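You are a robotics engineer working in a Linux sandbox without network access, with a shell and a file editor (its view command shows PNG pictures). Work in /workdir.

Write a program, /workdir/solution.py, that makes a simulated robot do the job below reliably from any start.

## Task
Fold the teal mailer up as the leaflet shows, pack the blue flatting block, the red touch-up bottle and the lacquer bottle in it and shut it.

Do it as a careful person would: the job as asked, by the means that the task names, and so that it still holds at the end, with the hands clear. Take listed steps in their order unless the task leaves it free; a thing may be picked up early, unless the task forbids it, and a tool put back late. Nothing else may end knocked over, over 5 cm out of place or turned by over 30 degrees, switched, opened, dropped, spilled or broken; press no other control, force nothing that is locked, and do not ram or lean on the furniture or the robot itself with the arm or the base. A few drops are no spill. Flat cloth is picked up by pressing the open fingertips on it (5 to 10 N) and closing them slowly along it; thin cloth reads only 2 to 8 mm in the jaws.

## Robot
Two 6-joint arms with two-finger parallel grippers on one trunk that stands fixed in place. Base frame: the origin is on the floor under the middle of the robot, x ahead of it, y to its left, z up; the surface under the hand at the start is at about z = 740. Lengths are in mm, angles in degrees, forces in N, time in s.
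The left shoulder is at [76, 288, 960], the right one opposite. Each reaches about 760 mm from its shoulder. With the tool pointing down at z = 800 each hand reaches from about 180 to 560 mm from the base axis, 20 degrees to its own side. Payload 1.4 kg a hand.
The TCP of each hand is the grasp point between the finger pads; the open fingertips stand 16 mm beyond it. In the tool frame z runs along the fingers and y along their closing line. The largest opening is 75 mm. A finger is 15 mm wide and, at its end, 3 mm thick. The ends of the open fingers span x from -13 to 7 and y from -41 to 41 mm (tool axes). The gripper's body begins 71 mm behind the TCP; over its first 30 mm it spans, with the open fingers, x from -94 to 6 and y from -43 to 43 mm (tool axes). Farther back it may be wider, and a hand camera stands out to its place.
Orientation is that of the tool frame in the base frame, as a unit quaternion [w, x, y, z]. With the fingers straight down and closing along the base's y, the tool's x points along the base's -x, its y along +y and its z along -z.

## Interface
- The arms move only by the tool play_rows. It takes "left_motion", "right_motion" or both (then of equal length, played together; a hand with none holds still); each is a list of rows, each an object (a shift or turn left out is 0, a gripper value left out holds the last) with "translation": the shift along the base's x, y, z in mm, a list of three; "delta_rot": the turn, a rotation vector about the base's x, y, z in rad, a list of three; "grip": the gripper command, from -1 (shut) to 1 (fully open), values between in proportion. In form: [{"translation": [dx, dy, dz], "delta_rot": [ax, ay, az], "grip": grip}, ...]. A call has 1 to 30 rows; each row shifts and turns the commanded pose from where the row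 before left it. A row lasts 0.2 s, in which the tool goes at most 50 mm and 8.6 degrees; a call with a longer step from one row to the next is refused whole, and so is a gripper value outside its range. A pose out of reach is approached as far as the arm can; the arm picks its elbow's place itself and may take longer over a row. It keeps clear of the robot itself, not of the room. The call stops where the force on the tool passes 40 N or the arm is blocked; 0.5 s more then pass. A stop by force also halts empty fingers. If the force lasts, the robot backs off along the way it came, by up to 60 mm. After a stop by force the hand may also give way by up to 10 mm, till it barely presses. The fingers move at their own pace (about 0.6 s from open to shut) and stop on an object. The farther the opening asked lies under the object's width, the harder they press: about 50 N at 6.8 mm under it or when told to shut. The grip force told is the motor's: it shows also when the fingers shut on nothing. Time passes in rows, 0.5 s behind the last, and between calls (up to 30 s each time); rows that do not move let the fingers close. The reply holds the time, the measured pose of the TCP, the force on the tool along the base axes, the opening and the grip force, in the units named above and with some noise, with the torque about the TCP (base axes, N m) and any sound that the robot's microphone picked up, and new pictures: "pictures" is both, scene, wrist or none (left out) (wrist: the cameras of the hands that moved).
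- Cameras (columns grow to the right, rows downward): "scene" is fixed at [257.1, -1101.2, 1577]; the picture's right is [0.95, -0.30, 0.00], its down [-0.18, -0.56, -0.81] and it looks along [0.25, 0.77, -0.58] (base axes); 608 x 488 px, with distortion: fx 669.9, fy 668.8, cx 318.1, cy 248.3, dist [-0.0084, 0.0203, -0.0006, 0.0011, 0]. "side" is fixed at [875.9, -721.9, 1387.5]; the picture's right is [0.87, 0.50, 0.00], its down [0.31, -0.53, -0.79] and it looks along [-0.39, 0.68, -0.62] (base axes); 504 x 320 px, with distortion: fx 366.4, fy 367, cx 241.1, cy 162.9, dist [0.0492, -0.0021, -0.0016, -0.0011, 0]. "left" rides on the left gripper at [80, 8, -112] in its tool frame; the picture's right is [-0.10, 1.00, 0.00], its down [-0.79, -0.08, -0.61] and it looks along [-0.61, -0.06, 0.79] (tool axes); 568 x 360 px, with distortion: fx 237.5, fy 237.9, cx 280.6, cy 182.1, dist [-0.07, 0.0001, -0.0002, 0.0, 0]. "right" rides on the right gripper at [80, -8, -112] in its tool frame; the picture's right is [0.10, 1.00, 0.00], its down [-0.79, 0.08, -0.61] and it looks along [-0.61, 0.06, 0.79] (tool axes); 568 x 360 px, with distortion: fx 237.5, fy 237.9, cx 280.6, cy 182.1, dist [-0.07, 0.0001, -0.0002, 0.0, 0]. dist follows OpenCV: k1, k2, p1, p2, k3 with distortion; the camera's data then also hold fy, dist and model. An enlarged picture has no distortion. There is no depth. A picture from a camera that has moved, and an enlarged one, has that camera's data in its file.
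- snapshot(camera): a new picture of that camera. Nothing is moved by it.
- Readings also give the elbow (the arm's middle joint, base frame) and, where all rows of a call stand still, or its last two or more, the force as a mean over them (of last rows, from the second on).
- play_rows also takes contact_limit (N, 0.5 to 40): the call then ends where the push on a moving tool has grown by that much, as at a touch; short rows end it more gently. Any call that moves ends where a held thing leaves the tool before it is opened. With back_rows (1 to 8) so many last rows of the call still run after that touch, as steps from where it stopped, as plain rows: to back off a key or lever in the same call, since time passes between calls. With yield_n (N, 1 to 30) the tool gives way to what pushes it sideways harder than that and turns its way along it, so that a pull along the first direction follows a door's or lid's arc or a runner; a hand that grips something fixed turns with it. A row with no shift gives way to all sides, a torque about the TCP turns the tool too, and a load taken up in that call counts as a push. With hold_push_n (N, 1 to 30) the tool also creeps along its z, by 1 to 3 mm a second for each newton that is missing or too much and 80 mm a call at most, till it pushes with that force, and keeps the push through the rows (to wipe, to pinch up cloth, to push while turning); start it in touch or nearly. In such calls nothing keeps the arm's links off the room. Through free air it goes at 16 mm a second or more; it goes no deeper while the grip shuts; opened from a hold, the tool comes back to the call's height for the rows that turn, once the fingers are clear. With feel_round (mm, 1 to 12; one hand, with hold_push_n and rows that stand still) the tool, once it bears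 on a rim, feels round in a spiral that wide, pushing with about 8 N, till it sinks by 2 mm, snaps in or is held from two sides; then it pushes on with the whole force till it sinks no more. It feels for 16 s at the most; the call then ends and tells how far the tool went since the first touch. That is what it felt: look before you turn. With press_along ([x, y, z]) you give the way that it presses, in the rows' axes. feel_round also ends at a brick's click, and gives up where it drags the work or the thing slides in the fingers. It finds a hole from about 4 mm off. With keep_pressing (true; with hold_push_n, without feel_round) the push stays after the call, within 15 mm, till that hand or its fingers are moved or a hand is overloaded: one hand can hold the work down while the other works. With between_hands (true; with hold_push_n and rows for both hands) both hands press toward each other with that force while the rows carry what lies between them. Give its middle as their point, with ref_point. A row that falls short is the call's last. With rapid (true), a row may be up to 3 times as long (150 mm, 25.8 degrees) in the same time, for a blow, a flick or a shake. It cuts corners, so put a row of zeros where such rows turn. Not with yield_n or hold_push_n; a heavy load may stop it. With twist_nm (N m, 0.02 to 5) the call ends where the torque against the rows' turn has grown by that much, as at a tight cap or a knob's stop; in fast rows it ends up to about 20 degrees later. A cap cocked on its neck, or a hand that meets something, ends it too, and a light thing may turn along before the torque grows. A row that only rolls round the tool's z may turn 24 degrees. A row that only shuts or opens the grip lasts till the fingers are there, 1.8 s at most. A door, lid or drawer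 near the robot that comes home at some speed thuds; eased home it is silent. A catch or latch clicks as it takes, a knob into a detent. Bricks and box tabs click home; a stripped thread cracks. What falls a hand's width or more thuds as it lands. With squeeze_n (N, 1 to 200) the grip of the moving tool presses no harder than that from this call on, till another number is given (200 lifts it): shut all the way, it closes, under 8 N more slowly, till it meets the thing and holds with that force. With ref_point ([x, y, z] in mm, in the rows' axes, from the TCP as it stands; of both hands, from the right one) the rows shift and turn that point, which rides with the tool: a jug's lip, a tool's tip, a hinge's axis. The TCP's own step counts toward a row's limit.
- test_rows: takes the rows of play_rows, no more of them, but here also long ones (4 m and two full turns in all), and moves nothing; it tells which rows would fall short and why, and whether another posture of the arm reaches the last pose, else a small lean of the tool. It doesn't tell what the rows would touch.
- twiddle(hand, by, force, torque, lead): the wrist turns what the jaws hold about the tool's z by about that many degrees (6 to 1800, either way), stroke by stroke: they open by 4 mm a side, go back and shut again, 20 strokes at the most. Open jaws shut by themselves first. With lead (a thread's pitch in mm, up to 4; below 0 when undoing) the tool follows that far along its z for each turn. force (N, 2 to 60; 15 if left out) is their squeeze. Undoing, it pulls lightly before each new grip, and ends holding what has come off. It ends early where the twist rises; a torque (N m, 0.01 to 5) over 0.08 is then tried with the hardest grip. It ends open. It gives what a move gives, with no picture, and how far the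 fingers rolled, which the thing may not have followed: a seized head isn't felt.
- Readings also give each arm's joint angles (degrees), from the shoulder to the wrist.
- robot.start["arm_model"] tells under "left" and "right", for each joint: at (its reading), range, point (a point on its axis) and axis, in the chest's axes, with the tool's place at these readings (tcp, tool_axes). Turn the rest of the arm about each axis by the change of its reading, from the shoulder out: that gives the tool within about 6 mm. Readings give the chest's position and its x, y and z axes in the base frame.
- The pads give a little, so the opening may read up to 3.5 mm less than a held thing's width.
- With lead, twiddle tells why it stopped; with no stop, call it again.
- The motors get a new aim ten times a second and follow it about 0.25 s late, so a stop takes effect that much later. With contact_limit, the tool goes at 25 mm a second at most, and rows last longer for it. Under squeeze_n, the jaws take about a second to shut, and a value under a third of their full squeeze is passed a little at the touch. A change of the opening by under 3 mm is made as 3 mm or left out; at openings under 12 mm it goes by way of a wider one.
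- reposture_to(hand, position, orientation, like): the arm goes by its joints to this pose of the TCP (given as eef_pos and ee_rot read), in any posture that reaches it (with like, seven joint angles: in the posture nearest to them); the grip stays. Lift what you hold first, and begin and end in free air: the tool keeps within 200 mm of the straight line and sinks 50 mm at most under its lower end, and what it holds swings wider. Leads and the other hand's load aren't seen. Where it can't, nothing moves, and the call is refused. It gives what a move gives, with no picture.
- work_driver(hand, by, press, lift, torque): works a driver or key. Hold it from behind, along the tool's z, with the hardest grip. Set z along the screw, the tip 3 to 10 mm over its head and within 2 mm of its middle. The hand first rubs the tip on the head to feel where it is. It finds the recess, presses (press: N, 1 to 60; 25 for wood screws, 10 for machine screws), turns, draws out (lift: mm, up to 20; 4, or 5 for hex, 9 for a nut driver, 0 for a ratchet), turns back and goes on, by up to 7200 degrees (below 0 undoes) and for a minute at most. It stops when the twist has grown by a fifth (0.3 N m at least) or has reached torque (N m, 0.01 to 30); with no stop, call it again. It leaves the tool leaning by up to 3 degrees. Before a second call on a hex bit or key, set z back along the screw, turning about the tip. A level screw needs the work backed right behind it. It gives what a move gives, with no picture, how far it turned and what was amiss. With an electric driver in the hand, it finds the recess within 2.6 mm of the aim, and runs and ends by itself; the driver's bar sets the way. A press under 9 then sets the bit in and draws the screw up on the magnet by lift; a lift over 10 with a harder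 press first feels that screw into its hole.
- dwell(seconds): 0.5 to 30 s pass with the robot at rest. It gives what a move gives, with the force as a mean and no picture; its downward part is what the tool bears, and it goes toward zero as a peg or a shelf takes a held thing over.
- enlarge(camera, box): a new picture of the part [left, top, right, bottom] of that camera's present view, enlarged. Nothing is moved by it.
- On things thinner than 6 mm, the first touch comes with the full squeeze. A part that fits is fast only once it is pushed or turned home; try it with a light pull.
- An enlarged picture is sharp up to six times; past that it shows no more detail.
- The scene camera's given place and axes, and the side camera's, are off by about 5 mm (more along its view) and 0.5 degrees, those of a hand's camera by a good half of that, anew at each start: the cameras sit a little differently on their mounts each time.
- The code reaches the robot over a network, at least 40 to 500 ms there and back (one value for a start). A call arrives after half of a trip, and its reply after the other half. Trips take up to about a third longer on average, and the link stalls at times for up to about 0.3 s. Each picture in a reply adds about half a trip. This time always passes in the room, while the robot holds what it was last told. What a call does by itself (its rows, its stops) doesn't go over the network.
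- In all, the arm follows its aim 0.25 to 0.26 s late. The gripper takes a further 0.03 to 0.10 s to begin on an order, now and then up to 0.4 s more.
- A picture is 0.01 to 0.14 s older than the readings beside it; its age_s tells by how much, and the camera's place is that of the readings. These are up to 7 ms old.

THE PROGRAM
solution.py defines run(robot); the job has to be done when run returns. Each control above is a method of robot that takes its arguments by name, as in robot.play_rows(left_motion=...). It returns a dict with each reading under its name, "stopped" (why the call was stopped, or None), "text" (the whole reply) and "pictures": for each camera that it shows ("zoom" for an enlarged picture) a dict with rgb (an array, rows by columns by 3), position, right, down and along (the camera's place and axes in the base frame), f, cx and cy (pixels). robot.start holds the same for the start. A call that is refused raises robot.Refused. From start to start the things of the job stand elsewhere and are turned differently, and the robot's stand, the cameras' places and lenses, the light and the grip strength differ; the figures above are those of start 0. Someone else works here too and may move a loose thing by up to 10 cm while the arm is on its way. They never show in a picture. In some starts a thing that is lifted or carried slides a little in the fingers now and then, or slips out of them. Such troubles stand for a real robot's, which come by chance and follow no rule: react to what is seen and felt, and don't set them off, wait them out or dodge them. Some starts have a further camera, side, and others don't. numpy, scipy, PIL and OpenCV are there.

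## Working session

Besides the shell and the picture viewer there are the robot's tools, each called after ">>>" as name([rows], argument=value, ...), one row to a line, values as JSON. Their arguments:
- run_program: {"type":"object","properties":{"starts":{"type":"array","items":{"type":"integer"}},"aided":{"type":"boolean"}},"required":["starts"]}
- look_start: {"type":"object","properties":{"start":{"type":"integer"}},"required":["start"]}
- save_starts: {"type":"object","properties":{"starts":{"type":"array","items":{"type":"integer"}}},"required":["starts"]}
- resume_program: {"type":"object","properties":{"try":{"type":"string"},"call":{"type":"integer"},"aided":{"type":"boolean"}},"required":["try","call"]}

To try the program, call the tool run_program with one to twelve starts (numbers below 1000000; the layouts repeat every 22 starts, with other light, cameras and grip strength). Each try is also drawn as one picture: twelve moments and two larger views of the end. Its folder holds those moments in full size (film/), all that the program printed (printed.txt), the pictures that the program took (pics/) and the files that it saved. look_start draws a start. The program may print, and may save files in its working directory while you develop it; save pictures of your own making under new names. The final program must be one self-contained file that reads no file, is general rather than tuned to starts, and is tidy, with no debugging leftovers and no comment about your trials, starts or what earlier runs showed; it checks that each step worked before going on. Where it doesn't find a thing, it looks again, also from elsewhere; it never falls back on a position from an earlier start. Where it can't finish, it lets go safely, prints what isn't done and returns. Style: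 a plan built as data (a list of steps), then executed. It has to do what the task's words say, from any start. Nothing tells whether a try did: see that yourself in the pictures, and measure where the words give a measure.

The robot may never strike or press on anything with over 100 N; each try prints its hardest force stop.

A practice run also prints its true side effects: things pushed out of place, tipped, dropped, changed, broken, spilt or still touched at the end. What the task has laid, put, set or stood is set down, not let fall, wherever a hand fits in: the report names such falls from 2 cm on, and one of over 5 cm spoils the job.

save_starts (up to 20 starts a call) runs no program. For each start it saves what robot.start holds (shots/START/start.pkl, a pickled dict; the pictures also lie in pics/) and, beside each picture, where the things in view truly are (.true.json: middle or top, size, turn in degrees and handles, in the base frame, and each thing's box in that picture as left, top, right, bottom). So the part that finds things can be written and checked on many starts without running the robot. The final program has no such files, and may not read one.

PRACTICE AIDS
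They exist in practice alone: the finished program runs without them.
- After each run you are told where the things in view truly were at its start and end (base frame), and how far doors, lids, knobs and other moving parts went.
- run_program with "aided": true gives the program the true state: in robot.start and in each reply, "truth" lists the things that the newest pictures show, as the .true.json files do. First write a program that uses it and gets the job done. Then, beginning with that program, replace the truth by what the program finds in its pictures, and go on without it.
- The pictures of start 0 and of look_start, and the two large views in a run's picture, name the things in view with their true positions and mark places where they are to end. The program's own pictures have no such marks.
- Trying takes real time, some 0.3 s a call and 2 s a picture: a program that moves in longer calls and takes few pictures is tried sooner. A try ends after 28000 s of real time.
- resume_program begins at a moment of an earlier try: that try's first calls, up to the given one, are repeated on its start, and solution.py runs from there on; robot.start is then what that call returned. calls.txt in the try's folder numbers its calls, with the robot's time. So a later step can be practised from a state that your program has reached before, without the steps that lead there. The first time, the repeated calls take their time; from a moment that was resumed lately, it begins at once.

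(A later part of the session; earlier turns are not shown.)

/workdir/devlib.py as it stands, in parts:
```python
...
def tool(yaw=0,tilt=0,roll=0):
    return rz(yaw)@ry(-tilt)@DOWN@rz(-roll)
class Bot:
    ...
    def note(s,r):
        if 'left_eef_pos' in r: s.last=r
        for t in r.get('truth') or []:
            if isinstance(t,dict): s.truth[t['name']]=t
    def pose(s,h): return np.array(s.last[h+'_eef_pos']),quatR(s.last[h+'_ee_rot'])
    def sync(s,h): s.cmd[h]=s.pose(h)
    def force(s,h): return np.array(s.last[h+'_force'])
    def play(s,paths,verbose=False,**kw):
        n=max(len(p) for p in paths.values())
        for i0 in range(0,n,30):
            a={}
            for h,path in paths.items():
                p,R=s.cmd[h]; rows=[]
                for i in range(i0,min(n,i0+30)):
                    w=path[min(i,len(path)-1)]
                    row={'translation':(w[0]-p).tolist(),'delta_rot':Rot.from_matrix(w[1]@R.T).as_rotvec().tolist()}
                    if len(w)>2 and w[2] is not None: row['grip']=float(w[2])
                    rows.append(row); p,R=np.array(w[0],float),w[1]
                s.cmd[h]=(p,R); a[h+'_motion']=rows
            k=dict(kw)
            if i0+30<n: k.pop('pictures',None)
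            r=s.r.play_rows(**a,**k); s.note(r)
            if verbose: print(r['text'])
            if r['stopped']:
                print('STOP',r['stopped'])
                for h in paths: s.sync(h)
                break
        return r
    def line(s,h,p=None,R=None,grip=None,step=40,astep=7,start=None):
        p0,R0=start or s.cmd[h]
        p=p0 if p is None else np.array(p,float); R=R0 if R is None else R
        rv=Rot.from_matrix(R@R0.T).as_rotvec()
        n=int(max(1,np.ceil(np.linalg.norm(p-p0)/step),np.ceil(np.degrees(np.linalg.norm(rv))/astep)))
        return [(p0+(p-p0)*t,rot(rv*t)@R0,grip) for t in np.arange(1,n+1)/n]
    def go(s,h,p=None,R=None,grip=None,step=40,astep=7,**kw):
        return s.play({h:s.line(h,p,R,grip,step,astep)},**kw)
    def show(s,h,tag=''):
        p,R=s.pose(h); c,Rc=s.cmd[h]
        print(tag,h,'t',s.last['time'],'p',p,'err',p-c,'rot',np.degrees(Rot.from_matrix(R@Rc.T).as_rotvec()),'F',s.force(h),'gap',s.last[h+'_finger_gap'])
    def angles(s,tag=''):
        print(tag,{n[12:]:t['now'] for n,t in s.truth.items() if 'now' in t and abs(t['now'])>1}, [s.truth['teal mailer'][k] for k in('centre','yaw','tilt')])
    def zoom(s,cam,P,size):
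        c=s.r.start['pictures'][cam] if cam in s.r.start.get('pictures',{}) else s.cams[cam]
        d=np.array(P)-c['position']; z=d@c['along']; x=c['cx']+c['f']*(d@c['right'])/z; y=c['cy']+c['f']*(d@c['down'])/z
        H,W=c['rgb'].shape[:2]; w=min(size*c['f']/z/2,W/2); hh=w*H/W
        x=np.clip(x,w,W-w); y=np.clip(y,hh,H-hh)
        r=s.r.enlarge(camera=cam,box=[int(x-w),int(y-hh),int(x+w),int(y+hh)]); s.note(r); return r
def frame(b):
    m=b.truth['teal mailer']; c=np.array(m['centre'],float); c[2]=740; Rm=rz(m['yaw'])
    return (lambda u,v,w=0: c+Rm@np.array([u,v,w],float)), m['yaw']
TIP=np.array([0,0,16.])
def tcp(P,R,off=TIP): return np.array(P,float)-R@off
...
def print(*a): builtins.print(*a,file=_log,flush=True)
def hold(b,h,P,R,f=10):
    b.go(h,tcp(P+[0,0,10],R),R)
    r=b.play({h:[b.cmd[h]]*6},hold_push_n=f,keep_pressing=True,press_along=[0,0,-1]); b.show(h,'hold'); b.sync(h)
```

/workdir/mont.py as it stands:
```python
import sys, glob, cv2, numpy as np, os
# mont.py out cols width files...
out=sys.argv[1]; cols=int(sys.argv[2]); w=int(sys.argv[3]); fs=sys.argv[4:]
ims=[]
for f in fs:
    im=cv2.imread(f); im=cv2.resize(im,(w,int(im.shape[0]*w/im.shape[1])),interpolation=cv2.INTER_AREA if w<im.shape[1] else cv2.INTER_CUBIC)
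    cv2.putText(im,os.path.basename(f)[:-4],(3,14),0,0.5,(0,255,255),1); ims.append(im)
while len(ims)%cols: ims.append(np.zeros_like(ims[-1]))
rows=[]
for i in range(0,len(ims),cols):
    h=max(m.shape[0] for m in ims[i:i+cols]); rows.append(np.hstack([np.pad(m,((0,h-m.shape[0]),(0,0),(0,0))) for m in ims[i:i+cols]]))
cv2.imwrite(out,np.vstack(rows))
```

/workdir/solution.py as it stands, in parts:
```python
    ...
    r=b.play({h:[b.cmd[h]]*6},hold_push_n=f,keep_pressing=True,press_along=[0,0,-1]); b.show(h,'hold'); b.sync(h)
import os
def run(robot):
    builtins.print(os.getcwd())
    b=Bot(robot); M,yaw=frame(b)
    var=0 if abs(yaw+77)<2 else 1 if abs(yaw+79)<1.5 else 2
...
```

```bash
cd /workdir; ls runs; for d in $(ls -d runs/* | tail -3); do echo $d; cut -c1-150 $d/log.txt; done
```

```text
002_start0
003_start8
004_start3
005_start14
005_start3
005_start9
runs/005_start14
hold left t 5.6 p [474.6 139.6 758.6] err [ 2.5  1.1 -6.4] rot [ 0.3 -0.3  0.2] F [-3.9  2.6 10.5] gap 0.0
 right t 6.7 p [322.6  -1.  768.3] err [-0.8 -0.1  2. ] rot [ 0.4 -0.1 -0.1] F [ 0.2 -0.3  1.5] gap 0.0
 right t 9.3 p [322.   -1.3 737.3] err [-1.4 -0.4  1. ] rot [ 0.2  0.2 -0.2] F [0.1 1.  1.5] gap 0.0
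tip [331.7   4.5 726. ]
-125 right t 10.2 p [327.7   0.  736.4] err [-5.5 -1.1 -0.9] rot [0.  0.7 0.3] F [-2.1  0.1 -0.3] gap 0.0
 {} [[458.0, 70.0, 741.0], -79.0, 0]
-120 right t 11.1 p [327.3   0.7 734.3] err [-10.8  -1.3  -3. ] rot [-0.5  1.5  0.8] F [-4.9 -1.3  2.1] gap 0.0
 {} [[458.0, 70.0, 741.0], -79.0, 0]
-116 right t 12.0 p [326.8   1.  732.7] err [-15.3  -1.8  -4.6] rot [-0.6  2.1  1.4] F [-6.8 -1.7  3.9] gap 0.0
 {} [[458.0, 70.0, 741.0], -79.0, 0]
 {} [[458.0, 70.0, 741.0], -79.0, 0]
5 right t 13.2 p [327.    0.9 734.1] err [-15.3  -1.9  -9. ] rot [-0.8  2.5  1.5] F [-4.3 -2.3 -0.5] gap 0.0
 {} [[458.0, 70.0, 741.0], -79.0, 0]
10 right t 14.1 p [328.    0.2 738.6] err [-15.1  -2.8 -10.3] rot [-0.9  2.8  1.4] F [-3.6 -0.6 -0.3] gap 0.0
 {} [[458.0, 70.0, 741.0], -79.0, 0]
20 right t 15.0 p [329.3  -0.9 746.2] err [-16.7  -4.4 -14. ] rot [-1.5  3.5  1.5] F [-1.9 -0.3 -2.5] gap 0.0
 {} [[458.0, 70.0, 741.0], -79.0, 0]
 {} [[458.0, 70.0, 741.0], -79.0, 0]
30 right t 16.1 p [330.3  -1.8 753. ] err [-20.6  -6.3 -17.8] rot [-2.2  4.2  1.9] F [-2.2  1.  -3.2] gap 0.0
 {} [[458.0, 70.0, 741.0], -79.0, 0]
45 right t 17.0 p [331.8  -3.2 758.8] err [-29.5  -9.7 -25.9] rot [-3.4  6.   2.5] F [-3.3 -0.5 -3.3] gap 0.0
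 {} [[458.0, 70.0, 741.0], -79.0, 0]
60 right t 17.9 p [333.4  -3.8 759.6] err [-41.6 -13.  -35.7] rot [-4.7  8.4  3.5] F [-6.4  0.9 -4.7] gap 0.0
 {} [[458.0, 70.0, 741.0], -79.0, 0]
75 right t 18.8 p [334.8  -4.4 758.8] err [-56.  -16.6 -43.2] rot [-5.4 11.5  4.6] F [-12.   -5.1   6.4] gap 0.0
 {} [[458.0, 70.0, 741.0], -79.0, 0]
90 right t 19.6 p [336.   -4.8 758.4] err [-71.8 -20.4 -45.9] rot [-6.8 14.3  5.9] F [-11.8  -3.4   1.5] gap 0.0
 {} [[458.0, 70.0, 741.0], -79.0, 0]
105 right t 20.5 p [337.2  -5.3 757.4] err [-87.7 -24.2 -44.6] rot [-7.5 18.   7.3] F [-19.5 -10.5  16.2] gap 0.0
 {} [[458.0, 70.0, 741.0], -79.0, 0]
STOP stopped in row 1 (right hand): the force on the tool passed its limit at 40 N (the readings are from after the stop); the commanded pose is now t
120 right t 21.6 p [318.6 -12.  752.6] err [0. 0. 0.] rot [0. 0. 0.] F [ 1.   1.  -0.7] gap 10.0
 {} [[459.0, 70.0, 742.0], -79.0, 0]
 {} [[459.0, 70.0, 742.0], -79.0, 0]
 {} [[459.0, 70.0, 742.0], -79.0, 0]
 {} [[459.0, 70.0, 742.0], -79.0, 0]
runs/005_start3
hold left t 5.3 p [448.2  82.8 758.2] err [ 1.3 -1.3 -6.8] rot [-0.1 -0.3  0.2] F [-4.5  2.5 11.4] gap 0.0
 right t 6.6 p [304.6 -56.8 792.7] err [-1.3 -0.9 23.2] rot [0.2 0.  0.1] F [ 0.7 -0.5  0.4] gap 0.0
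 right t 9.4 p [305.  -56.7 761.5] err [-0.9 -0.8 22. ] rot [0.3 0.  0. ] F [0.5 0.7 1.1] gap 0.0
tip [311.6 -55.2 747. ]
-125 right t 10.4 p [313. -59. 779.] err [-2.6 -5.4 17.5] rot [-0.3  0.1 -0.1] F [-0.8  0.  -0.8] gap 0.0
 {} [[435.0, 15.0, 741.0], -77.0, 0]
-120 right t 11.4 p [319.5 -55.8 782.4] err [-1.  -3.3 20.9] rot [ 0.1 -0.3 -0.2] F [-0.1 -0.5  0.7] gap 0.0
 {} [[435.0, 15.0, 741.0], -77.0, 0]
-116 right t 12.4 p [323.  -53.6 782.7] err [-1.4 -2.  21.2] rot [ 0.  -0.4 -0.2] F [-0.4 -1.5  0.8] gap 0.0
 {} [[435.0, 15.0, 741.0], -77.0, 0]
-112 right t 13.4 p [327.1 -52.7 781.7] err [-1.2 -2.  20.2] rot [ 0.  -0.3 -0.2] F [-0.3 -0.8  0.2] gap 0.0
 {} [[435.0, 15.0, 741.0], -77.0, 0]
-108 right t 14.4 p [331.8 -51.4 782.4] err [-0.4 -1.6 20.9] rot [ 0.  -0.4 -0.2] F [-0.6 -1.3 -0.4] gap 0.0
 {} [[435.0, 15.0, 741.0], -77.0, 0]
-104 right t 15.4 p [335.5 -49.7 782.3] err [-0.6 -0.8 20.8] rot [ 0.  -0.3 -0.3] F [-1.8  0.   0. ] gap 0.0
 {} [[435.0, 15.0, 741.0], -77.0, 0]
-100 right t 16.4 p [339.2 -49.1 782.8] err [-0.8 -1.1 21.3] rot [ 0.  -0.3 -0.3] F [-1.2 -1.9 -0.1] gap 0.0
 {} [[435.0, 15.0, 741.0], -77.0, 0]
-96 right t 17.4 p [343.  -47.8 782.1] err [-0.9 -0.7 20.6] rot [ 0.1 -0.5 -0.3] F [-0.9 -0.6 -0.5] gap 0.0
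 {} [[435.0, 15.0, 741.0], -77.0, 0]
-92 right t 18.5 p [346.8 -47.9 782.8] err [-1.  -1.7 21.3] rot [ 0.  -0.4 -0.2] F [-0.5 -0.6  0.4] gap 0.0
 {} [[435.0, 15.0, 741.0], -77.0, 0]
 {} [[435.0, 15.0, 741.0], -77.0, 0]
5 right t 19.9 p [347.6 -48.8 784. ] err [-0.3 -2.6 18.8] rot [-0.1 -0.2 -0.2] F [ 0.   0.  -0.7] gap 0.0
 {} [[435.0, 15.0, 741.0], -77.0, 0]
10 right t 20.9 p [347.6 -48.6 785.3] err [-0.8 -2.6 16.3] rot [-0.4  0.1 -0.1] F [-0.2 -0.2 -1. ] gap 0.0
 {} [[435.0, 15.0, 741.0], -77.0, 0]
20 right t 21.9 p [348.7 -48.3 792.4] err [-1.6 -2.7 16.2] rot [-0.4 -0.  -0.1] F [-0.6 -0.8  0.1] gap 0.0
 {} [[435.0, 15.0, 741.0], -77.0, 0]
 {} [[435.0, 15.0, 741.0], -77.0, 0]
30 right t 23.4 p [350.8 -47.3 799.2] err [-2.6 -2.4 16.2] rot [-0.4 -0.  -0. ] F [-0.5  0.  -0.8] gap 0.0
 {} [[435.0, 15.0, 741.0], -77.0, 0]
45 right t 24.4 p [357.8 -46.1 807.9] err [-2.2 -2.7 16. ] rot [-0.4  0.1 -0.1] F [-0.3  0.2 -1.2] gap 0.0
 {} [[435.0, 15.0, 741.0], -77.0, 0]
60 right t 25.4 p [367.6 -44.  817.2] err [-1.1 -2.6 18.5] rot [-0.1 -0.1 -0.2] F [ 0.  -0.3 -0.9] gap 0.0
 {} [[435.0, 15.0, 741.0], -77.0, 0]
75 right t 26.4 p [378.3 -40.8 825.2] err [-0.5 -1.8 22.2] rot [ 0.3 -0.5 -0.2] F [-1.2  0.7 -0.3] gap 0.0
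 {} [[435.0, 15.0, 741.0], -77.0, 0]
90 right t 27.4 p [388.3 -37.1 826.2] err [-1.4 -0.6 21.7] rot [ 0.1 -0.3 -0. ] F [-0.5 -1.   0.4] gap 0.0
 {} [[435.0, 15.0, 741.0], -77.0, 0]
105 right t 28.4 p [399.8 -35.9 825. ] err [-0.7 -1.9 22. ] rot [ 0.1 -0.5 -0.2] F [-1.4 -1.4  0.2] gap 0.0
 {} [[435.0, 15.0, 741.0], -77.0, 0]
120 right t 29.5 p [411.2 -34.4 821.5] err [ 0.6 -2.7 22.8] rot [ 0.  -0.3 -0.3] F [-1.4 -1.7  0.6] gap 0.0
 {} [[435.0, 15.0, 741.0], -77.0, 0]
 {} [[435.0, 15.0, 741.0], -77.0, 0]
 {} [[436.0, 15.0, 741.0], -77.0, 0]
 {} [[436.0, 14.0, 741.0], -77.0, 0]
runs/005_start9
hold left t 6.2 p [482.2 -38.6 764.4] err [ 1.9 -0.6 -0.6] rot [-0.1 -0.3  0.1] F [-1.6  1.   9.6] gap 0.0
 right t 7.2 p [ 348.3 -187.3  771.4] err [0.4 0.8 2.5] rot [ 0.2 -0.3  0.5] F [0.5 0.9 1.3] gap 0.0
STOP stopped in row 9 (right hand): the force on the tool changed by as much as was asked; the commanded pose now lies on the row's line, as far along
 right t 9.5 p [ 347.4 -187.4  749.8] err [0. 0. 0.] rot [0. 0. 0.] F [-0.6 -0.1  0.9] gap 0.0
tip [ 355.1 -185.1  735.9]
-125 right t 10.3 p [ 348.  -187.   749.3] err [-9.5 -1.9 -0.5] rot [0.1 0.8 0.1] F [-10.8  -5.6  15.2] gap 0.0
 {} [[473.0, -108.0, 741.0], -73.0, 0]
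 {} [[473.0, -108.0, 741.0], -73.0, 0]
5 right t 11.1 p [ 352.5 -185.4  752.7] err [-5.3 -0.3 -3.7] rot [0.  0.9 0. ] F [-0.2  0.1 -0.9] gap 0.0
 {} [[473.0, -108.0, 741.0], -73.0, 0]
10 right t 11.9 p [ 356.4 -184.7  761.1] err [-2.2  0.1 -1.9] rot [0.1 0.2 0. ] F [ 1.1  0.6 -2. ] gap 0.0
 {} [[473.0, -108.0, 741.0], -73.0, 0]
20 right t 12.6 p [ 360.2 -184.   773.7] err [-1.7 -0.2 -2.1] rot [0.1 0.2 0.1] F [-0.5  0.  -0.6] gap 0.0
 {} [[473.0, -108.0, 741.0], -73.0, 0]
 {} [[473.0, -108.0, 741.0], -73.0, 0]
30 right t 13.4 p [ 365.  -183.   785.8] err [-2.2 -0.8 -2. ] rot [0.1 0.4 0. ] F [-0.3 -0.4 -1. ] gap 0.0
 {} [[473.0, -108.0, 741.0], -73.0, 0]
45 right t 14.2 p [ 377.9 -179.7  801.5] err [-0.9 -1.1 -2. ] rot [0.1 0.1 0. ] F [ 0.7  0.5 -1.4] gap 0.0
 {} [[473.0, -108.0, 741.0], -73.0, 0]
60 right t 15.0 p [ 392.  -175.2  812.3] err [-1.8 -1.2 -3.3] rot [0.  0.3 0. ] F [ 0.4 -1.  -2.2] gap 0.0
 {} [[473.0, -108.0, 741.0], -73.0, 0]
75 right t 15.7 p [ 410.9 -169.7  823.7] err [-0.5 -1.   0.5] rot [ 0.1 -0.2  0. ] F [-0.5  0.1  0.1] gap 0.0
 {} [[473.0, -108.0, 741.0], -73.0, 0]
90 right t 16.5 p [ 429.3 -164.4  825.8] err [-0.9 -1.5  0. ] rot [ 0.  -0.2  0. ] F [-1.7 -1.  -0.3] gap 0.0
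 {} [[473.0, -108.0, 741.0], -73.0, 0]
105 right t 17.2 p [ 448.6 -158.4  824.4] err [-0.4 -1.2  1.2] rot [ 0.  -0.3  0. ] F [-1.4 -0.8  0.3] gap 0.0
 {} [[473.0, -108.0, 741.0], -73.0, 0]
120 right t 18.0 p [ 465.6 -153.3  816.3] err [-0.9 -1.5  0.7] rot [ 0.1 -0.1 -0.1] F [-2.1 -0.9  1. ] gap 0.0
 {} [[473.0, -108.0, 741.0], -73.0, 0]
 {} [[473.0, -108.0, 741.0], -73.0, 0]
 {} [[473.0, -108.0, 741.0], -73.0, 0]
 {} [[473.0, -108.0, 741.0], -73.0, 0]
```

```bash
cd /workdir
python3 - <<'EOF'
s=open('/workdir/devlib.py').read()
s=s.replace("""        if 'left_eef_pos' in r: s.last=r
""","""        if 'left_eef_pos' in r: s.last=r
        for l in r.get('text','').split('\\n'):
            if l and not l.startswith(('time','left_','right_','chest','left joints allow','right joints allow','taken')) and 'times; it has' not in l: print('  #',l[:400])
""").replace("                print('STOP',r['stopped'])\n","")
s+="""
import os
START=int(os.getcwd().split('start')[-1].split('_')[0])
"""
open('/workdir/devlib.py','w').write(s)
EOF
cat > e.py <<'EOF'
def run(robot):
    b=Bot(robot); M,yaw=frame(b)
    var=START//22
    RL=tool(-60,20); RR=[tool(yaw+90,30,-90),tool(yaw+90,10,0),tool(yaw+90,30,0)][var]
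    b.play({'left':b.line('left',tcp(M(-80,40,40),RL),RL,-1),'right':b.line('right',tcp(M(55,-135,60),RR),RR,-1)})
    hold(b,'left',M(-80,40,0),RL,20)
    M,yaw=frame(b)
    b.go('right',tcp(M(55,-135,15),RR)); b.show('right')
    r=b.go('right',tcp(M(55,-135,-15),RR),step=3,contact_limit=2); b.show('right')
    z0=b.pose('right')[0]+RR@TIP; print('tip',z0)
    dz=z0[2]-740+0.5
    for v in [-120,-110,-100,-90]:
        b.go('right',tcp(M(55,v,dz),RR),RR,step=3); b.show('right',v)
    b.go('right',pictures='wrist')
    b.zoom('side',M(0,-60,30),300); b.angles()
    r0=-49-v
    for a in [10,20,40,60,75,90,105,120]:
        t=np.radians(a); r_=r0+min(a,60)/60*12
        b.go('right',tcp(M(55,-49-r_*np.cos(t),dz+r_*np.sin(t)),RR),step=4); b.show('right',a); b.angles()
        if a in (20,90): b.zoom('side',M(0,-60,30),300)
    b.go('right',tcp(M(55,-130,100),RR)); b.zoom('side',M(0,-60,30),300); b.angles()
    for i in range(2):
        b.note(robot.dwell(seconds=2)); b.angles()
EOF
cat devlib.py e.py > solution.py
```

```text
(no output)
```

>>> run_program(starts=[9,31,53], aided=true)

```text
start 9: the program ran to its end; ended at 33 s after 25 calls; force stops 0; side effects: kit box left side is still touched; picture: runs/006_start9/film.png
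truly, at the start (base frame, mm): teal mailer middle [473.0, -108.0, 741.0], turned -73.0 degrees; blue flatting block middle [366.0, -353.0, 750.0], turned -141.0 degrees; teal mailer inside top [476.0, -107.0, 743.0], turned -73.0 degrees; red touch-up bottle middle [492.0, 197.0, 760.0], turned 111.0 degrees; lacquer bottle middle [525.0, 266.0, 760.0], turned 168.0 degrees; teal mailer front wall middle [395.0, -131.0, 741.0], turned to 0.0 degrees (shut 90.0, open 0.0); teal mailer left front ear middle [366.0, -31.0, 741.0], turned to -0.0 degrees (shut 90.0, open 0.0); teal mailer right front ear middle [426.0, -230.0, 741.0], turned to -0.0 degrees (shut 90.0, open 0.0); teal mailer left outer wall middle [439.0, 6.0, 741.0], turned to -0.0 degrees (shut 90.0, open 0.0); teal mailer right outer wall middle [506.0, -221.0, 741.0], turned to -0.0 degrees (shut 90.0, open 0.0); teal mailer left wall top middle [428.0, 40.0, 741.0], turned to -0.0 degrees (shut 90.0, open 0.0); teal mailer left inner wall middle [418.0, 74.0, 741.0], turned to -0.0 degrees (shut 90.0, open 0.0); teal mailer right wall top middle [517.0, -256.0, 741.0], turned to -0.0 degrees (shut 90.0, open 0.0); teal mailer back wall middle [551.0, -84.0, 741.0], turned to -0.0 degrees (shut 90.0, open 0.0); teal mailer left back ear middle [519.0, 15.0, 741.0], turned to 0.0 degrees (shut 90.0, open 0.0); teal mailer right inner wall middle [527.0, -289.0, 741.0], turned to -0.0 degrees (shut 90.0, open 0.0)
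truly, at the end (base frame, mm): teal mailer middle [482.0, -107.0, 742.0], turned -73.0 degrees; blue flatting block middle [366.0, -353.0, 750.0], turned -141.0 degrees; teal mailer inside top [486.0, -106.0, 743.0], turned -73.0 degrees; red touch-up bottle middle [492.0, 197.0, 760.0], turned 111.0 degrees; lacquer bottle middle [525.0, 266.0, 760.0], turned 168.0 degrees; teal mailer left back ear middle [529.0, 16.0, 742.0], turned to 0.1 degrees (shut 90.0, open 0.0); teal mailer left outer wall middle [448.0, 7.0, 742.0], turned to 0.0 degrees (shut 90.0, open 0.0); teal mailer left wall top middle [438.0, 41.0, 742.0], turned to 0.0 degrees (shut 90.0, open 0.0); teal mailer back wall middle [561.0, -83.0, 741.0], turned to 0.1 degrees (shut 90.0, open 0.0); teal mailer left inner wall middle [428.0, 74.0, 742.0], turned to 0.0 degrees (shut 90.0, open 0.0); teal mailer left lid wing middle [608.0, 34.0, 742.0], turned to 0.0 degrees (shut 90.0, open 0.0); teal mailer left front ear middle [376.0, -31.0, 742.0], turned to 0.0 degrees (shut 90.0, open 0.0); teal mailer right front ear middle [436.0, -229.0, 742.0], turned to 0.1 degrees (shut 90.0, open 0.0); teal mailer front wall middle [405.0, -130.0, 742.0], turned to -0.1 degrees (shut 90.0, open 0.0); teal mailer lid middle [637.0, -60.0, 742.0], turned to -0.0 degrees (shut 90.0, open 0.0); teal mailer right outer wall middle [517.0, -220.0, 742.0], turned to -0.0 degrees (shut 90.0, open 0.0)
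truly, parts that move: teal mailer front wall turns from 90 (shut) to 0 (open) degrees: 0 at the start, -0.1 to 0 on the way, -0.1 at the end; teal mailer left front ear turns from 90 (shut) to 0 (open) degrees: -0 at the start, -0 to -0 on the way, 0 at the end; teal mailer right front ear turns from 90 (shut) to 0 (open) degrees: -0 at the start, -0 to 0.1 on the way, 0.1 at the end; teal mailer left outer wall turns from 90 (shut) to 0 (open) degrees: -0 at the start, -0 to -0 on the way, 0 at the end; teal mailer right outer wall turns from 90 (shut) to 0 (open) degrees: -0 at the start, -0 to -0 on the way, -0 at the end; teal mailer left wall top turns from 90 (shut) to 0 (open) degrees: -0 at the start, -0 to -0 on the way, 0 at the end; teal mailer left inner wall turns from 90 (shut) to 0 (open) degrees: -0 at the start, -0 to -0 on the way, 0 at the end; teal mailer right wall top turns from 90 (shut) to 0 (open) degrees: -0 at the start, -0 to -0 on the way, -0 at the end

start 31: the program ran to its end; ended at 35 s after 25 calls; force stops 0; side effects: kit box left side is still touched; picture: runs/006_start31/film.png
truly, at the start (base frame, mm): teal mailer middle [472.0, -108.0, 741.0], turned -73.0 degrees; blue flatting block middle [366.0, -353.0, 750.0], turned -141.0 degrees; teal mailer inside top [476.0, -107.0, 743.0], turned -73.0 degrees; red touch-up bottle middle [492.0, 197.0, 760.0], turned 111.0 degrees; lacquer bottle middle [525.0, 266.0, 760.0], turned 168.0 degrees; teal mailer right front ear middle [426.0, -230.0, 741.0], turned to -0.0 degrees (shut 90.0, open 0.0); teal mailer front wall middle [395.0, -131.0, 741.0], turned to 0.0 degrees (shut 90.0, open 0.0); teal mailer right outer wall middle [506.0,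 -221.0, 741.0], turned to -0.0 degrees (shut 90.0, open 0.0); teal mailer right wall top middle [517.0, -256.0, 741.0], turned to -0.0 degrees (shut 90.0, open 0.0); teal mailer right inner wall middle [527.0, -289.0, 741.0], turned to -0.0 degrees (shut 90.0, open 0.0); teal mailer left front ear middle [366.0, -31.0, 741.0], turned to -0.0 degrees (shut 90.0, open 0.0); teal mailer right back ear middle [579.0, -185.0, 741.0], turned to 0.0 degrees (shut 90.0, open 0.0); teal mailer back wall middle [551.0, -85.0, 741.0], turned to -0.0 degrees (shut 90.0, open 0.0); teal mailer left outer wall middle [439.0, 6.0, 741.0], turned to -0.0 degrees (shut 90.0, open 0.0); teal mailer left wall top middle [428.0, 40.0, 741.0], turned to -0.0 degrees (shut 90.0, open 0.0); teal mailer left back ear middle [519.0, 15.0, 741.0], turned to 0.0 degrees (shut 90.0, open 0.0)
truly, at the end (base frame, mm): teal mailer middle [474.0, -109.0, 742.0], turned -73.0 degrees; blue flatting block middle [366.0, -353.0, 750.0], turned -141.0 degrees; teal mailer inside top [477.0, -108.0, 743.0], turned -73.0 degrees; red touch-up bottle middle [492.0, 197.0, 760.0], turned 111.0 degrees; lacquer bottle middle [525.0, 266.0, 760.0], turned 168.0 degrees; teal mailer left back ear middle [521.0, 14.0, 742.0], turned to 0.0 degrees (shut 90.0, open 0.0); teal mailer left outer wall middle [440.0, 5.0, 741.0], turned to 0.0 degrees (shut 90.0, open 0.0); teal mailer left wall top middle [430.0, 39.0, 742.0], turned to 0.0 degrees (shut 90.0, open 0.0); teal mailer back wall middle [552.0, -85.0, 742.0], turned to 0.0 degrees (shut 90.0, open 0.0); teal mailer left inner wall middle [420.0, 73.0, 742.0], turned to -0.0 degrees (shut 90.0, open 0.0); teal mailer left lid wing middle [600.0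, 31.0, 742.0], turned to 0.0 degrees (shut 90.0, open 0.0); teal mailer left front ear middle [367.0, -32.0, 742.0], turned to 0.0 degrees (shut 90.0, open 0.0); teal mailer right front ear middle [426.0, -231.0, 742.0], turned to -0.0 degrees (shut 90.0, open 0.0); teal mailer front wall middle [396.0, -132.0, 742.0], turned to -0.0 degrees (shut 90.0, open 0.0); teal mailer lid middle [628.0, -63.0, 742.0], turned to -0.0 degrees (shut 90.0, open 0.0); teal mailer right outer wall middle [507.0, -222.0, 742.0], turned to -0.0 degrees (shut 90.0, open 0.0)
truly, parts that move: teal mailer right front ear turns from 90 (shut) to 0 (open) degrees: -0 at the start, -0 to -0 on the way, -0 at the end; teal mailer front wall turns from 90 (shut) to 0 (open) degrees: 0 at the start, 0 to 0 on the way, -0 at the end; teal mailer right outer wall turns from 90 (shut) to 0 (open) degrees: -0 at the start, -0 to -0 on the way, -0 at the end; teal mailer right wall top turns from 90 (shut) to 0 (open) degrees: -0 at the start, -0 to -0 on the way, -0 at the end; teal mailer right inner wall turns from 90 (shut) to 0 (open) degrees: -0 at the start, -0 to -0 on the way, -0 at the end; teal mailer left front ear turns from 90 (shut) to 0 (open) degrees: -0 at the start, -0 to -0 on the way, 0 at the end; teal mailer right back ear turns from 90 (shut) to 0 (open) degrees: 0 at the start, 0 to 0 on the way, 0 at the end; teal mailer back wall turns from 90 (shut) to 0 (open) degrees: -0 at the start, -0 to -0 on the way, 0 at the end

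start 53: the program ran to its end; ended at 33 s after 25 calls; force stops 0; side effects: kit box left side is still touched; picture: runs/006_start53/film.png
truly, at the start (base frame, mm): teal mailer middle [472.0, -108.0, 741.0], turned -73.0 degrees; blue flatting block middle [366.0, -353.0, 750.0], turned -141.0 degrees; teal mailer inside top [476.0, -107.0, 743.0], turned -73.0 degrees; red touch-up bottle middle [492.0, 197.0, 760.0], turned 111.0 degrees; lacquer bottle middle [525.0, 266.0, 760.0], turned 168.0 degrees; teal mailer left inner wall middle [418.0, 74.0, 741.0], turned to -0.0 degrees (shut 90.0, open 0.0); teal mailer right front ear middle [426.0, -230.0, 741.0], turned to -0.0 degrees (shut 90.0, open 0.0); teal mailer front wall middle [395.0, -131.0, 741.0], turned to 0.0 degrees (shut 90.0, open 0.0); teal mailer left wall top middle [428.0, 40.0, 741.0], turned to -0.0 degrees (shut 90.0, open 0.0); teal mailer left front ear middle [366.0, -31.0, 741.0], turned to -0.0 degrees (shut 90.0, open 0.0); teal mailer left outer wall middle [439.0, 6.0, 741.0], turned to -0.0 degrees (shut 90.0, open 0.0); teal mailer right outer wall middle [506.0, -221.0, 741.0], turned to -0.0 degrees (shut 90.0, open 0.0); teal mailer right wall top middle [517.0, -256.0, 741.0], turned to -0.0 degrees (shut 90.0, open 0.0); teal mailer left back ear middle [519.0, 15.0, 741.0], turned to 0.0 degrees (shut 90.0, open 0.0); teal mailer right inner wall middle [527.0, -289.0, 741.0], turned to -0.0 degrees (shut 90.0, open 0.0); teal mailer right back ear middle [579.0, -185.0, 741.0], turned to 0.0 degrees (shut 90.0, open 0.0)
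truly, at the end (base frame, mm): teal mailer middle [474.0, -109.0, 742.0], turned -73.0 degrees; blue flatting block middle [366.0, -353.0, 750.0], turned -141.0 degrees; teal mailer inside top [478.0, -108.0, 743.0], turned -73.0 degrees; red touch-up bottle middle [492.0, 197.0, 760.0], turned 111.0 degrees; lacquer bottle middle [525.0, 266.0, 760.0], turned 168.0 degrees; teal mailer left back ear middle [521.0, 14.0, 742.0], turned to 0.0 degrees (shut 90.0, open 0.0); teal mailer left outer wall middle [440.0, 5.0, 741.0], turned to 0.0 degrees (shut 90.0, open 0.0); teal mailer left wall top middle [430.0, 39.0, 742.0], turned to 0.0 degrees (shut 90.0, open 0.0); teal mailer back wall middle [553.0, -85.0, 742.0], turned to 0.0 degrees (shut 90.0, open 0.0); teal mailer left inner wall middle [420.0, 73.0, 742.0], turned to -0.0 degrees (shut 90.0, open 0.0); teal mailer left lid wing middle [600.0, 32.0, 742.0], turned to 0.0 degrees (shut 90.0, open 0.0); teal mailer left front ear middle [368.0, -32.0, 742.0], turned to 0.0 degrees (shut 90.0, open 0.0); teal mailer right front ear middle [428.0, -231.0, 742.0], turned to 0.0 degrees (shut 90.0, open 0.0); teal mailer front wall middle [397.0, -132.0, 742.0], turned to -0.0 degrees (shut 90.0, open 0.0); teal mailer lid middle [629.0, -62.0, 742.0], turned to -0.0 degrees (shut 90.0, open 0.0); teal mailer right outer wall middle [509.0, -222.0, 742.0], turned to -0.0 degrees (shut 90.0, open 0.0)
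truly, parts that move: teal mailer left inner wall turns from 90 (shut) to 0 (open) degrees: -0 at the start, -0 to -0 on the way, -0 at the end; teal mailer right front ear turns from 90 (shut) to 0 (open) degrees: -0 at the start, -0 to -0 on the way, 0 at the end; teal mailer front wall turns from 90 (shut) to 0 (open) degrees: 0 at the start, 0 to 0 on the way, -0 at the end; teal mailer left wall top turns from 90 (shut) to 0 (open) degrees: -0 at the start, -0 to -0 on the way, 0 at the end; teal mailer left front ear turns from 90 (shut) to 0 (open) degrees: -0 at the start, -0 to -0 on the way, 0 at the end; teal mailer left outer wall turns from 90 (shut) to 0 (open) degrees: -0 at the start, -0 to -0 on the way, 0 at the end; teal mailer right outer wall turns from 90 (shut) to 0 (open) degrees: -0 at the start, -0 to -0 on the way, -0 at the end; teal mailer right wall top turns from 90 (shut) to 0 (open) degrees: -0 at the start, -0 to -0 on the way, -0 at the end
```

```bash
cd /workdir; for d in $(ls -d runs/* | tail -3); do echo $d; grep -v '^ {}' $d/log.txt | cut -c1-170 | sed 's/ rot \[[^]]*\]//'; done
```

```text
runs/006_start31
hold left t 6.1 p [483.9 -17.8 763.7] err [-0.2 -2.7 -1.3] F [-1.8  2.6 10.8] gap 0.0
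 right t 7.1 p [ 360.  -200.3  774. ] err [2.7 0.6 3.2] F [ 0.2 -0.1  0.5] gap 0.0
  # stopped in row 8 (right hand): the force on the tool changed by as much as was asked; the commanded pose now lies on the row's line, as far along as the tool got
 right t 9.3 p [ 358.9 -200.4  755.1] err [0. 0. 0.] F [0.2 0.5 0.2] gap 0.0
tip [ 361.6 -199.6  739.3]
-120 right t 10.9 p [ 370.9 -196.5  755.6] err [-0.8 -0.   0. ] F [-0.2 -0.2 -0.1] gap 0.0
-110 right t 12.3 p [ 373.  -196.5  756.4] err [-8.2 -2.9  0.8] F [-1.7 -0.8  0.3] gap 0.0
-100 right t 13.8 p [ 375.8 -195.6  757. ] err [-15.   -5.    1.4] F [-3.1 -0.9  3.1] gap 0.0
-90 right t 15.2 p [ 388.4 -191.1  758.7] err [-12.   -3.4   3.1] F [-0.8 -0.3  1.1] gap 0.0
10 right t 17.3 p [ 391.9 -190.1  759. ] err [-7.2 -2.  -4.1] F [ 0.2  0.2 -0.7] gap 0.0
20 right t 18.3 p [ 395.8 -189.2  767.8] err [-3.3 -1.1 -3.2] F [-1.2  0.   0. ] gap 0.0
40 right t 20.1 p [ 399.9 -188.6  783. ] err [-3.8 -1.9 -4.1] F [ 0.  -0.6 -1.7] gap 0.0
60 right t 21.7 p [ 412.7 -183.6  800. ] err [-1.5 -0.1 -1.5] F [0.  0.2 0. ] gap 0.0
75 right t 23.1 p [ 424.9 -180.1  806.9] err [-1.5 -0.4  0.1] F [-1.4 -0.6  1.2] gap 0.0
90 right t 24.6 p [ 438.1 -175.3  808.9] err [-1.5  0.4  0.3] F [-0.7 -0.5 -0.2] gap 0.0
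105 right t 26.2 p [ 451.4 -169.9  806.9] err [-1.3  1.8  0.1] F [-3.4 -1.1  0.3] gap 0.0
120 right t 27.7 p [ 462.5 -168.   803. ] err [-2.4 -0.   1.5] F [-0.9  0.3  0. ] gap 0.0
runs/006_start53
hold left t 5.0 p [484.1 -16.7 763.4] err [-0.  -1.6 -1.6] F [-4.1  1.9 10.2] gap 0.0
 right t 6.1 p [ 352.6 -201.7  770.7] err [0.3 0.7 1.8] F [0.1 0.  1.8] gap 0.0
  # stopped in row 8 (right hand): the force on the tool changed by as much as was asked; the commanded pose now lies on the row's line, as far along as the tool got
 right t 8.3 p [ 352.5 -202.6  752.1] err [0. 0. 0.] F [-0.6  0.2  1.2] gap 0.0
tip [ 360.2 -200.3  738.2]
-120 right t 9.9 p [ 366.1 -198.5  753.1] err [-0.6 -0.5  0.5] F [-0.7  0.6  0.4] gap 0.0
-110 right t 11.3 p [ 374.  -196.3  753.1] err [-2.2 -1.2  0.5] F [-2.7 -0.9  2.2] gap 0.0
-100 right t 12.8 p [ 375.  -196.2  753.4] err [-10.8  -4.    0.8] F [-6.3 -1.8  8.3] gap 0.0
-90 right t 14.2 p [ 376.6 -196.   753.7] err [-18.8  -6.8   1.1] F [-8.2 -2.6 12.4] gap 0.0
10 right t 16.1 p [ 376.7 -196.2  754.7] err [-17.4  -6.6  -5.4] F [-2.  -1.1  1.1] gap 0.0
20 right t 17.1 p [ 387.1 -192.8  763.4] err [-7.  -3.2 -4.6] F [-0.3 -0.2  0.3] gap 0.0
40 right t 18.9 p [ 395.8 -190.2  780.6] err [-2.9 -2.  -3.5] F [-1.2 -0.3 -1. ] gap 0.0
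60 right t 20.5 p [ 407.5 -186.4  795.4] err [-1.7 -1.4 -3.1] F [-1.5  0.3 -0.7] gap 0.0
75 right t 21.9 p [ 421.7 -182.5  804.4] err [ 0.2 -1.2  0.6] F [-1.7 -0.2 -0.5] gap 0.0
90 right t 23.3 p [ 434.3 -177.2  806.3] err [-0.3  0.1  0.7] F [-1.4 -0.6  0.7] gap 0.0
105 right t 24.9 p [ 447.4 -174.8  804.6] err [-0.3 -1.5  0.8] F [-0.9 -0.2  0.4] gap 0.0
120 right t 26.2 p [ 459.8 -171.1  799.3] err [-0.1 -1.6  0.8] F [0.  0.3 1.1] gap 0.0
runs/006_start9
hold left t 5.9 p [488.  -14.1 763.2] err [ 2.9  1.  -1.8] F [-4.7  3.1 11.2] gap 0.0
 right t 7.0 p [ 353. -202.  771.] err [0.7 0.4 2.1] F [-0.4 -0.3  0.4] gap 0.0
  # stopped in row 9 (right hand): the force on the tool changed by as much as was asked; the commanded pose now lies on the row's line, as far along as the tool got
 right t 9.4 p [ 353.4 -202.2  749.7] err [0. 0. 0.] F [-1.3 -0.2  1.5] gap 0.0
tip [ 361.1 -199.9  735.8]
-120 right t 10.9 p [ 365.4 -199.   751.3] err [-1.3 -1.   1.1] F [-0.6 -0.2 -0.1] gap 0.0
-110 right t 12.3 p [ 371.9 -196.5  751.5] err [-4.3 -1.4  1.3] F [-6.6 -2.2  7.6] gap 0.0
-100 right t 13.7 p [ 375.2 -195.9  751.3] err [-10.6  -3.7   1.1] F [-6.4 -5.  12. ] gap 0.0
-90 right t 15.0 p [ 382.1 -194.5  751.7] err [-13.3  -5.3   1.5] F [-9.7 -4.1 12.8] gap 0.0
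10 right t 16.8 p [ 382.3 -194.4  752.4] err [-11.8  -4.8  -5.3] F [-2.  -2.   3.4] gap 0.0
20 right t 17.8 p [ 392.  -191.3  764.1] err [-2.1 -1.7 -1.5] F [ 0.3  0.6 -1.3] gap 0.0
40 right t 19.4 p [ 395.9 -189.6  778.8] err [-2.8 -1.4 -2.9] F [-0.6  0.3 -0.3] gap 0.0
60 right t 21.0 p [ 406.6 -186.   794.1] err [-2.6 -1.  -2. ] F [-0.8 -0.2  0.6] gap 0.0
75 right t 22.3 p [ 420.5 -182.4  802.2] err [-1.  -1.1  0.8] F [-0.4 -1.8 -0.8] gap 0.0
90 right t 23.7 p [ 433.4 -178.9  805. ] err [-1.2 -1.6  1.8] F [-1.8 -0.5 -0.3] gap 0.0
105 right t 25.1 p [ 447.1 -174.6  802.8] err [-0.6 -1.3  1.4] F [-0.9  0.3 -0.4] gap 0.0
120 right t 26.5 p [ 459.2 -171.1  798. ] err [-0.7 -1.6  1.9] F [-1.   0.4 -0.7] gap 0.0
```

```bash
cd /workdir; for s in 9 31 53; do ls runs/006_start$s/pics/*right.png | tail -1;  ls runs/006_start$s/pics/*zoom.png | head -1; done > tmp/l; python3 - <<'EOF'
import cv2, numpy as np
fs=open('/workdir/tmp/l').read().split()
r1=[];r2=[]
for i in range(3):
    a=cv2.imread(fs[2*i])[100:200,215:345]; r1.append(cv2.resize(a,(455,350),interpolation=cv2.INTER_CUBIC))
    r2.append(cv2.resize(cv2.imread(fs[2*i+1]),(455,289)))
cv2.imwrite('/workdir/tmp/m.png',np.vstack([np.hstack(r1),np.hstack(r2)]))
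EOF
```

```text
(no output)
```

View /workdir/tmp/m.png

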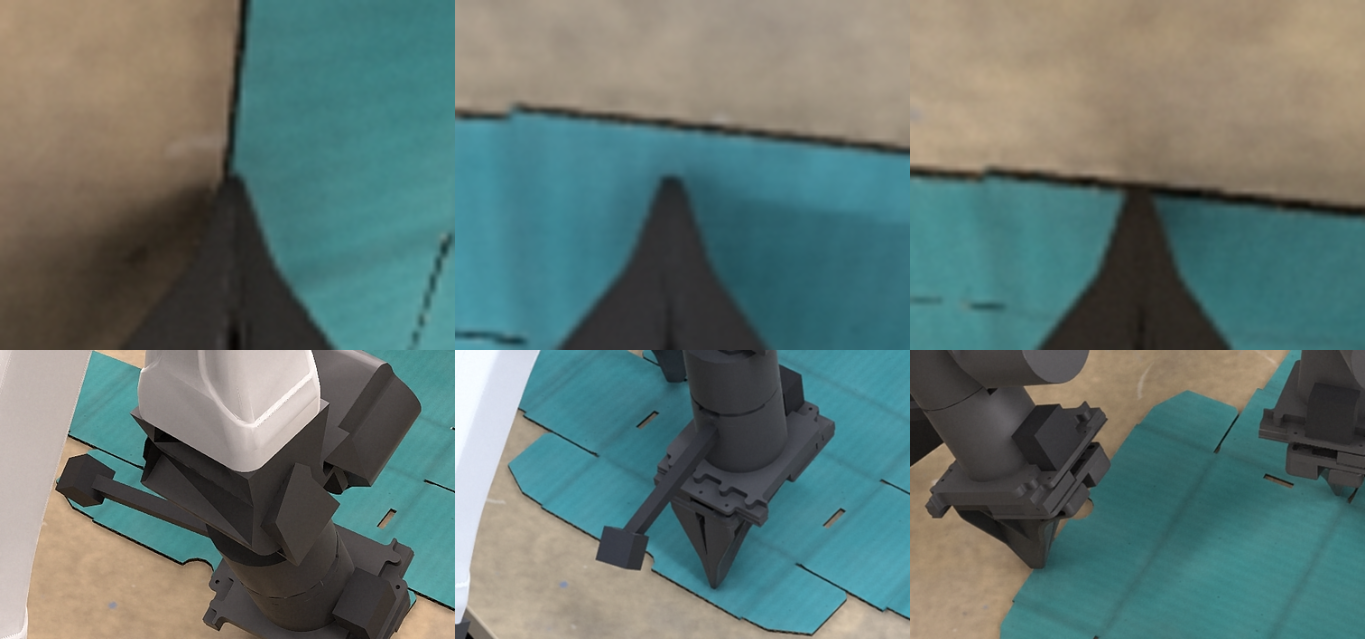

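```bash
cd /workdir; cat > e.py <<'EOF'
def run(robot):
    b=Bot(robot); M,yaw=frame(b)
    RL=tool(-60,20); RR=tool(yaw+90,30,-90)
    b.play({'left':b.line('left',tcp(M(-70,40,40),RL),RL,-1),'right':b.line('right',tcp(M(55,-135,60),RR),RR,0)})
    hold(b,'left',M(-70,40,0),RL,25)
    for tilt in (50,30,12):
        RR=tool(yaw+90,tilt,-90)
        sg=-np.sign(RR[2,1]); off=np.array([0,sg*(18.7+1.5),16])
        M,yaw=frame(b)
        b.go('right',tcp(M(55,-130,30),RR,off),RR)
        b.go('right',tcp(M(55,-130,12),RR,off))
        r=b.go('right',tcp(M(55,-130,-15),RR,off),step=3,contact_limit=2)
        z0=b.pose('right')[0]+RR@off; print('tilt',tilt,'tip',z0)
        dz=z0[2]-740
        for v in [-115,-105,-95]:
            b.go('right',tcp(M(55,v,dz),RR,off),RR,step=3); b.show('right',v)
        b.go('right',pictures='wrist')
        r0=-49-v
        for a in [10,20,40,60,75,90,105,120]:
            t=np.radians(a); r_=r0+min(a,60)/60*7
            b.go('right',tcp(M(55,-49-r_*np.cos(t),dz+r_*np.sin(t)),RR,off),step=4); b.show('right',a); b.angles()
            if a==20:
                b.zoom('side',M(0,-60,30),300)
                if b.truth['teal mailer front wall']['now']<3: break
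        else: break
    b.go('right',tcp(M(55,-130,100),RR)); b.zoom('side',M(0,-60,30),300); b.angles()
    for i in range(2):
        b.note(robot.dwell(seconds=2)); b.angles()
EOF
cat devlib.py e.py > solution.py
```

```text
(no output)
```

>>> run_program(starts=[9], aided=true)

```text
start 9: the program ran to its end; ended at 47 s after 37 calls; force stops 0; side effects: kit box is still touched; picture: runs/007_start9/film.png
truly, at the start (base frame, mm): teal mailer middle [473.0, -108.0, 741.0], turned -73.0 degrees; blue flatting block middle [366.0, -353.0, 750.0], turned -141.0 degrees; teal mailer inside top [476.0, -107.0, 743.0], turned -73.0 degrees; red touch-up bottle middle [492.0, 197.0, 760.0], turned 111.0 degrees; lacquer bottle middle [525.0, 266.0, 760.0], turned 168.0 degrees; teal mailer front wall middle [395.0, -131.0, 741.0], turned to 0.0 degrees (shut 90.0, open 0.0); teal mailer left front ear middle [366.0, -31.0, 741.0], turned to -0.0 degrees (shut 90.0, open 0.0); teal mailer right front ear middle [426.0, -230.0, 741.0], turned to -0.0 degrees (shut 90.0, open 0.0); teal mailer left outer wall middle [439.0, 6.0, 741.0], turned to -0.0 degrees (shut 90.0, open 0.0); teal mailer right outer wall middle [506.0, -221.0, 741.0], turned to -0.0 degrees (shut 90.0, open 0.0); teal mailer left wall top middle [428.0, 40.0, 741.0], turned to -0.0 degrees (shut 90.0, open 0.0); teal mailer left inner wall middle [418.0, 74.0, 741.0], turned to -0.0 degrees (shut 90.0, open 0.0); teal mailer right wall top middle [517.0, -256.0, 741.0], turned to -0.0 degrees (shut 90.0, open 0.0); teal mailer back wall middle [551.0, -84.0, 741.0], turned to -0.0 degrees (shut 90.0, open 0.0); teal mailer left back ear middle [519.0, 15.0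, 741.0], turned to 0.0 degrees (shut 90.0, open 0.0); teal mailer right inner wall middle [527.0, -289.0, 741.0], turned to -0.0 degrees (shut 90.0, open 0.0)
truly, at the end (base frame, mm): teal mailer middle [507.0, -115.0, 742.0], turned -57.0 degrees; blue flatting block middle [366.0, -353.0, 750.0], turned -141.0 degrees; teal mailer inside top [510.0, -113.0, 743.0], turned -57.0 degrees; red touch-up bottle middle [492.0, 197.0, 760.0], turned 111.0 degrees; lacquer bottle middle [525.0, 266.0, 760.0], turned 168.0 degrees; teal mailer left back ear middle [518.0, 16.0, 742.0], turned to 0.6 degrees (shut 90.0, open 0.0); teal mailer left outer wall middle [443.0, -15.0, 742.0], turned to 0.7 degrees (shut 90.0, open 0.0); teal mailer left wall top middle [423.0, 15.0, 742.0], turned to -0.0 degrees (shut 90.0, open 0.0); teal mailer back wall middle [576.0, -71.0, 742.0], turned to 0.2 degrees (shut 90.0, open 0.0); teal mailer left inner wall middle [405.0, 44.0, 743.0], turned to -0.0 degrees (shut 90.0, open 0.0); teal mailer left lid wing middle [589.0, 55.0, 742.0], turned to 0.5 degrees (shut 90.0, open 0.0); teal mailer left front ear middle [383.0, -71.0, 742.0], turned to 0.1 degrees (shut 90.0, open 0.0); teal mailer front wall middle [439.0, -159.0, 742.0], turned to 0.8 degrees (shut 90.0, open 0.0); teal mailer right front ear middle [496.0, -246.0, 742.0], turned to -0.0 degrees (shut 90.0, open 0.0); teal mailer lid middle [643.0, -28.0, 742.0], turned to -0.0 degrees (shut 90.0, open 0.0); teal mailer right outer wall middle [571.0, -215.0, 742.0], turned to -0.0 degrees (shut 90.0, open 0.0)
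truly, parts that move: teal mailer front wall turns from 90 (shut) to 0 (open) degrees: 0 at the start, -0.1 to 0.8 on the way, 0.8 at the end; teal mailer left front ear turns from 90 (shut) to 0 (open) degrees: -0 at the start, -0 to 0.1 on the way, 0.1 at the end; teal mailer right front ear turns from 90 (shut) to 0 (open) degrees: -0 at the start, -0 to -0 on the way, -0 at the end; teal mailer left outer wall turns from 90 (shut) to 0 (open) degrees: -0 at the start, -0 to 0.7 on the way, 0.7 at the end; teal mailer right outer wall turns from 90 (shut) to 0 (open) degrees: -0 at the start, -0 to -0 on the way, -0 at the end; teal mailer left wall top turns from 90 (shut) to 0 (open) degrees: -0 at the start, -0 to -0 on the way, -0 at the end; teal mailer left inner wall turns from 90 (shut) to 0 (open) degrees: -0 at the start, -0 to -0 on the way, -0 at the end; teal mailer right wall top turns from 90 (shut) to 0 (open) degrees: -0 at the start, -0 to -0 on the way, -0 at the end
```

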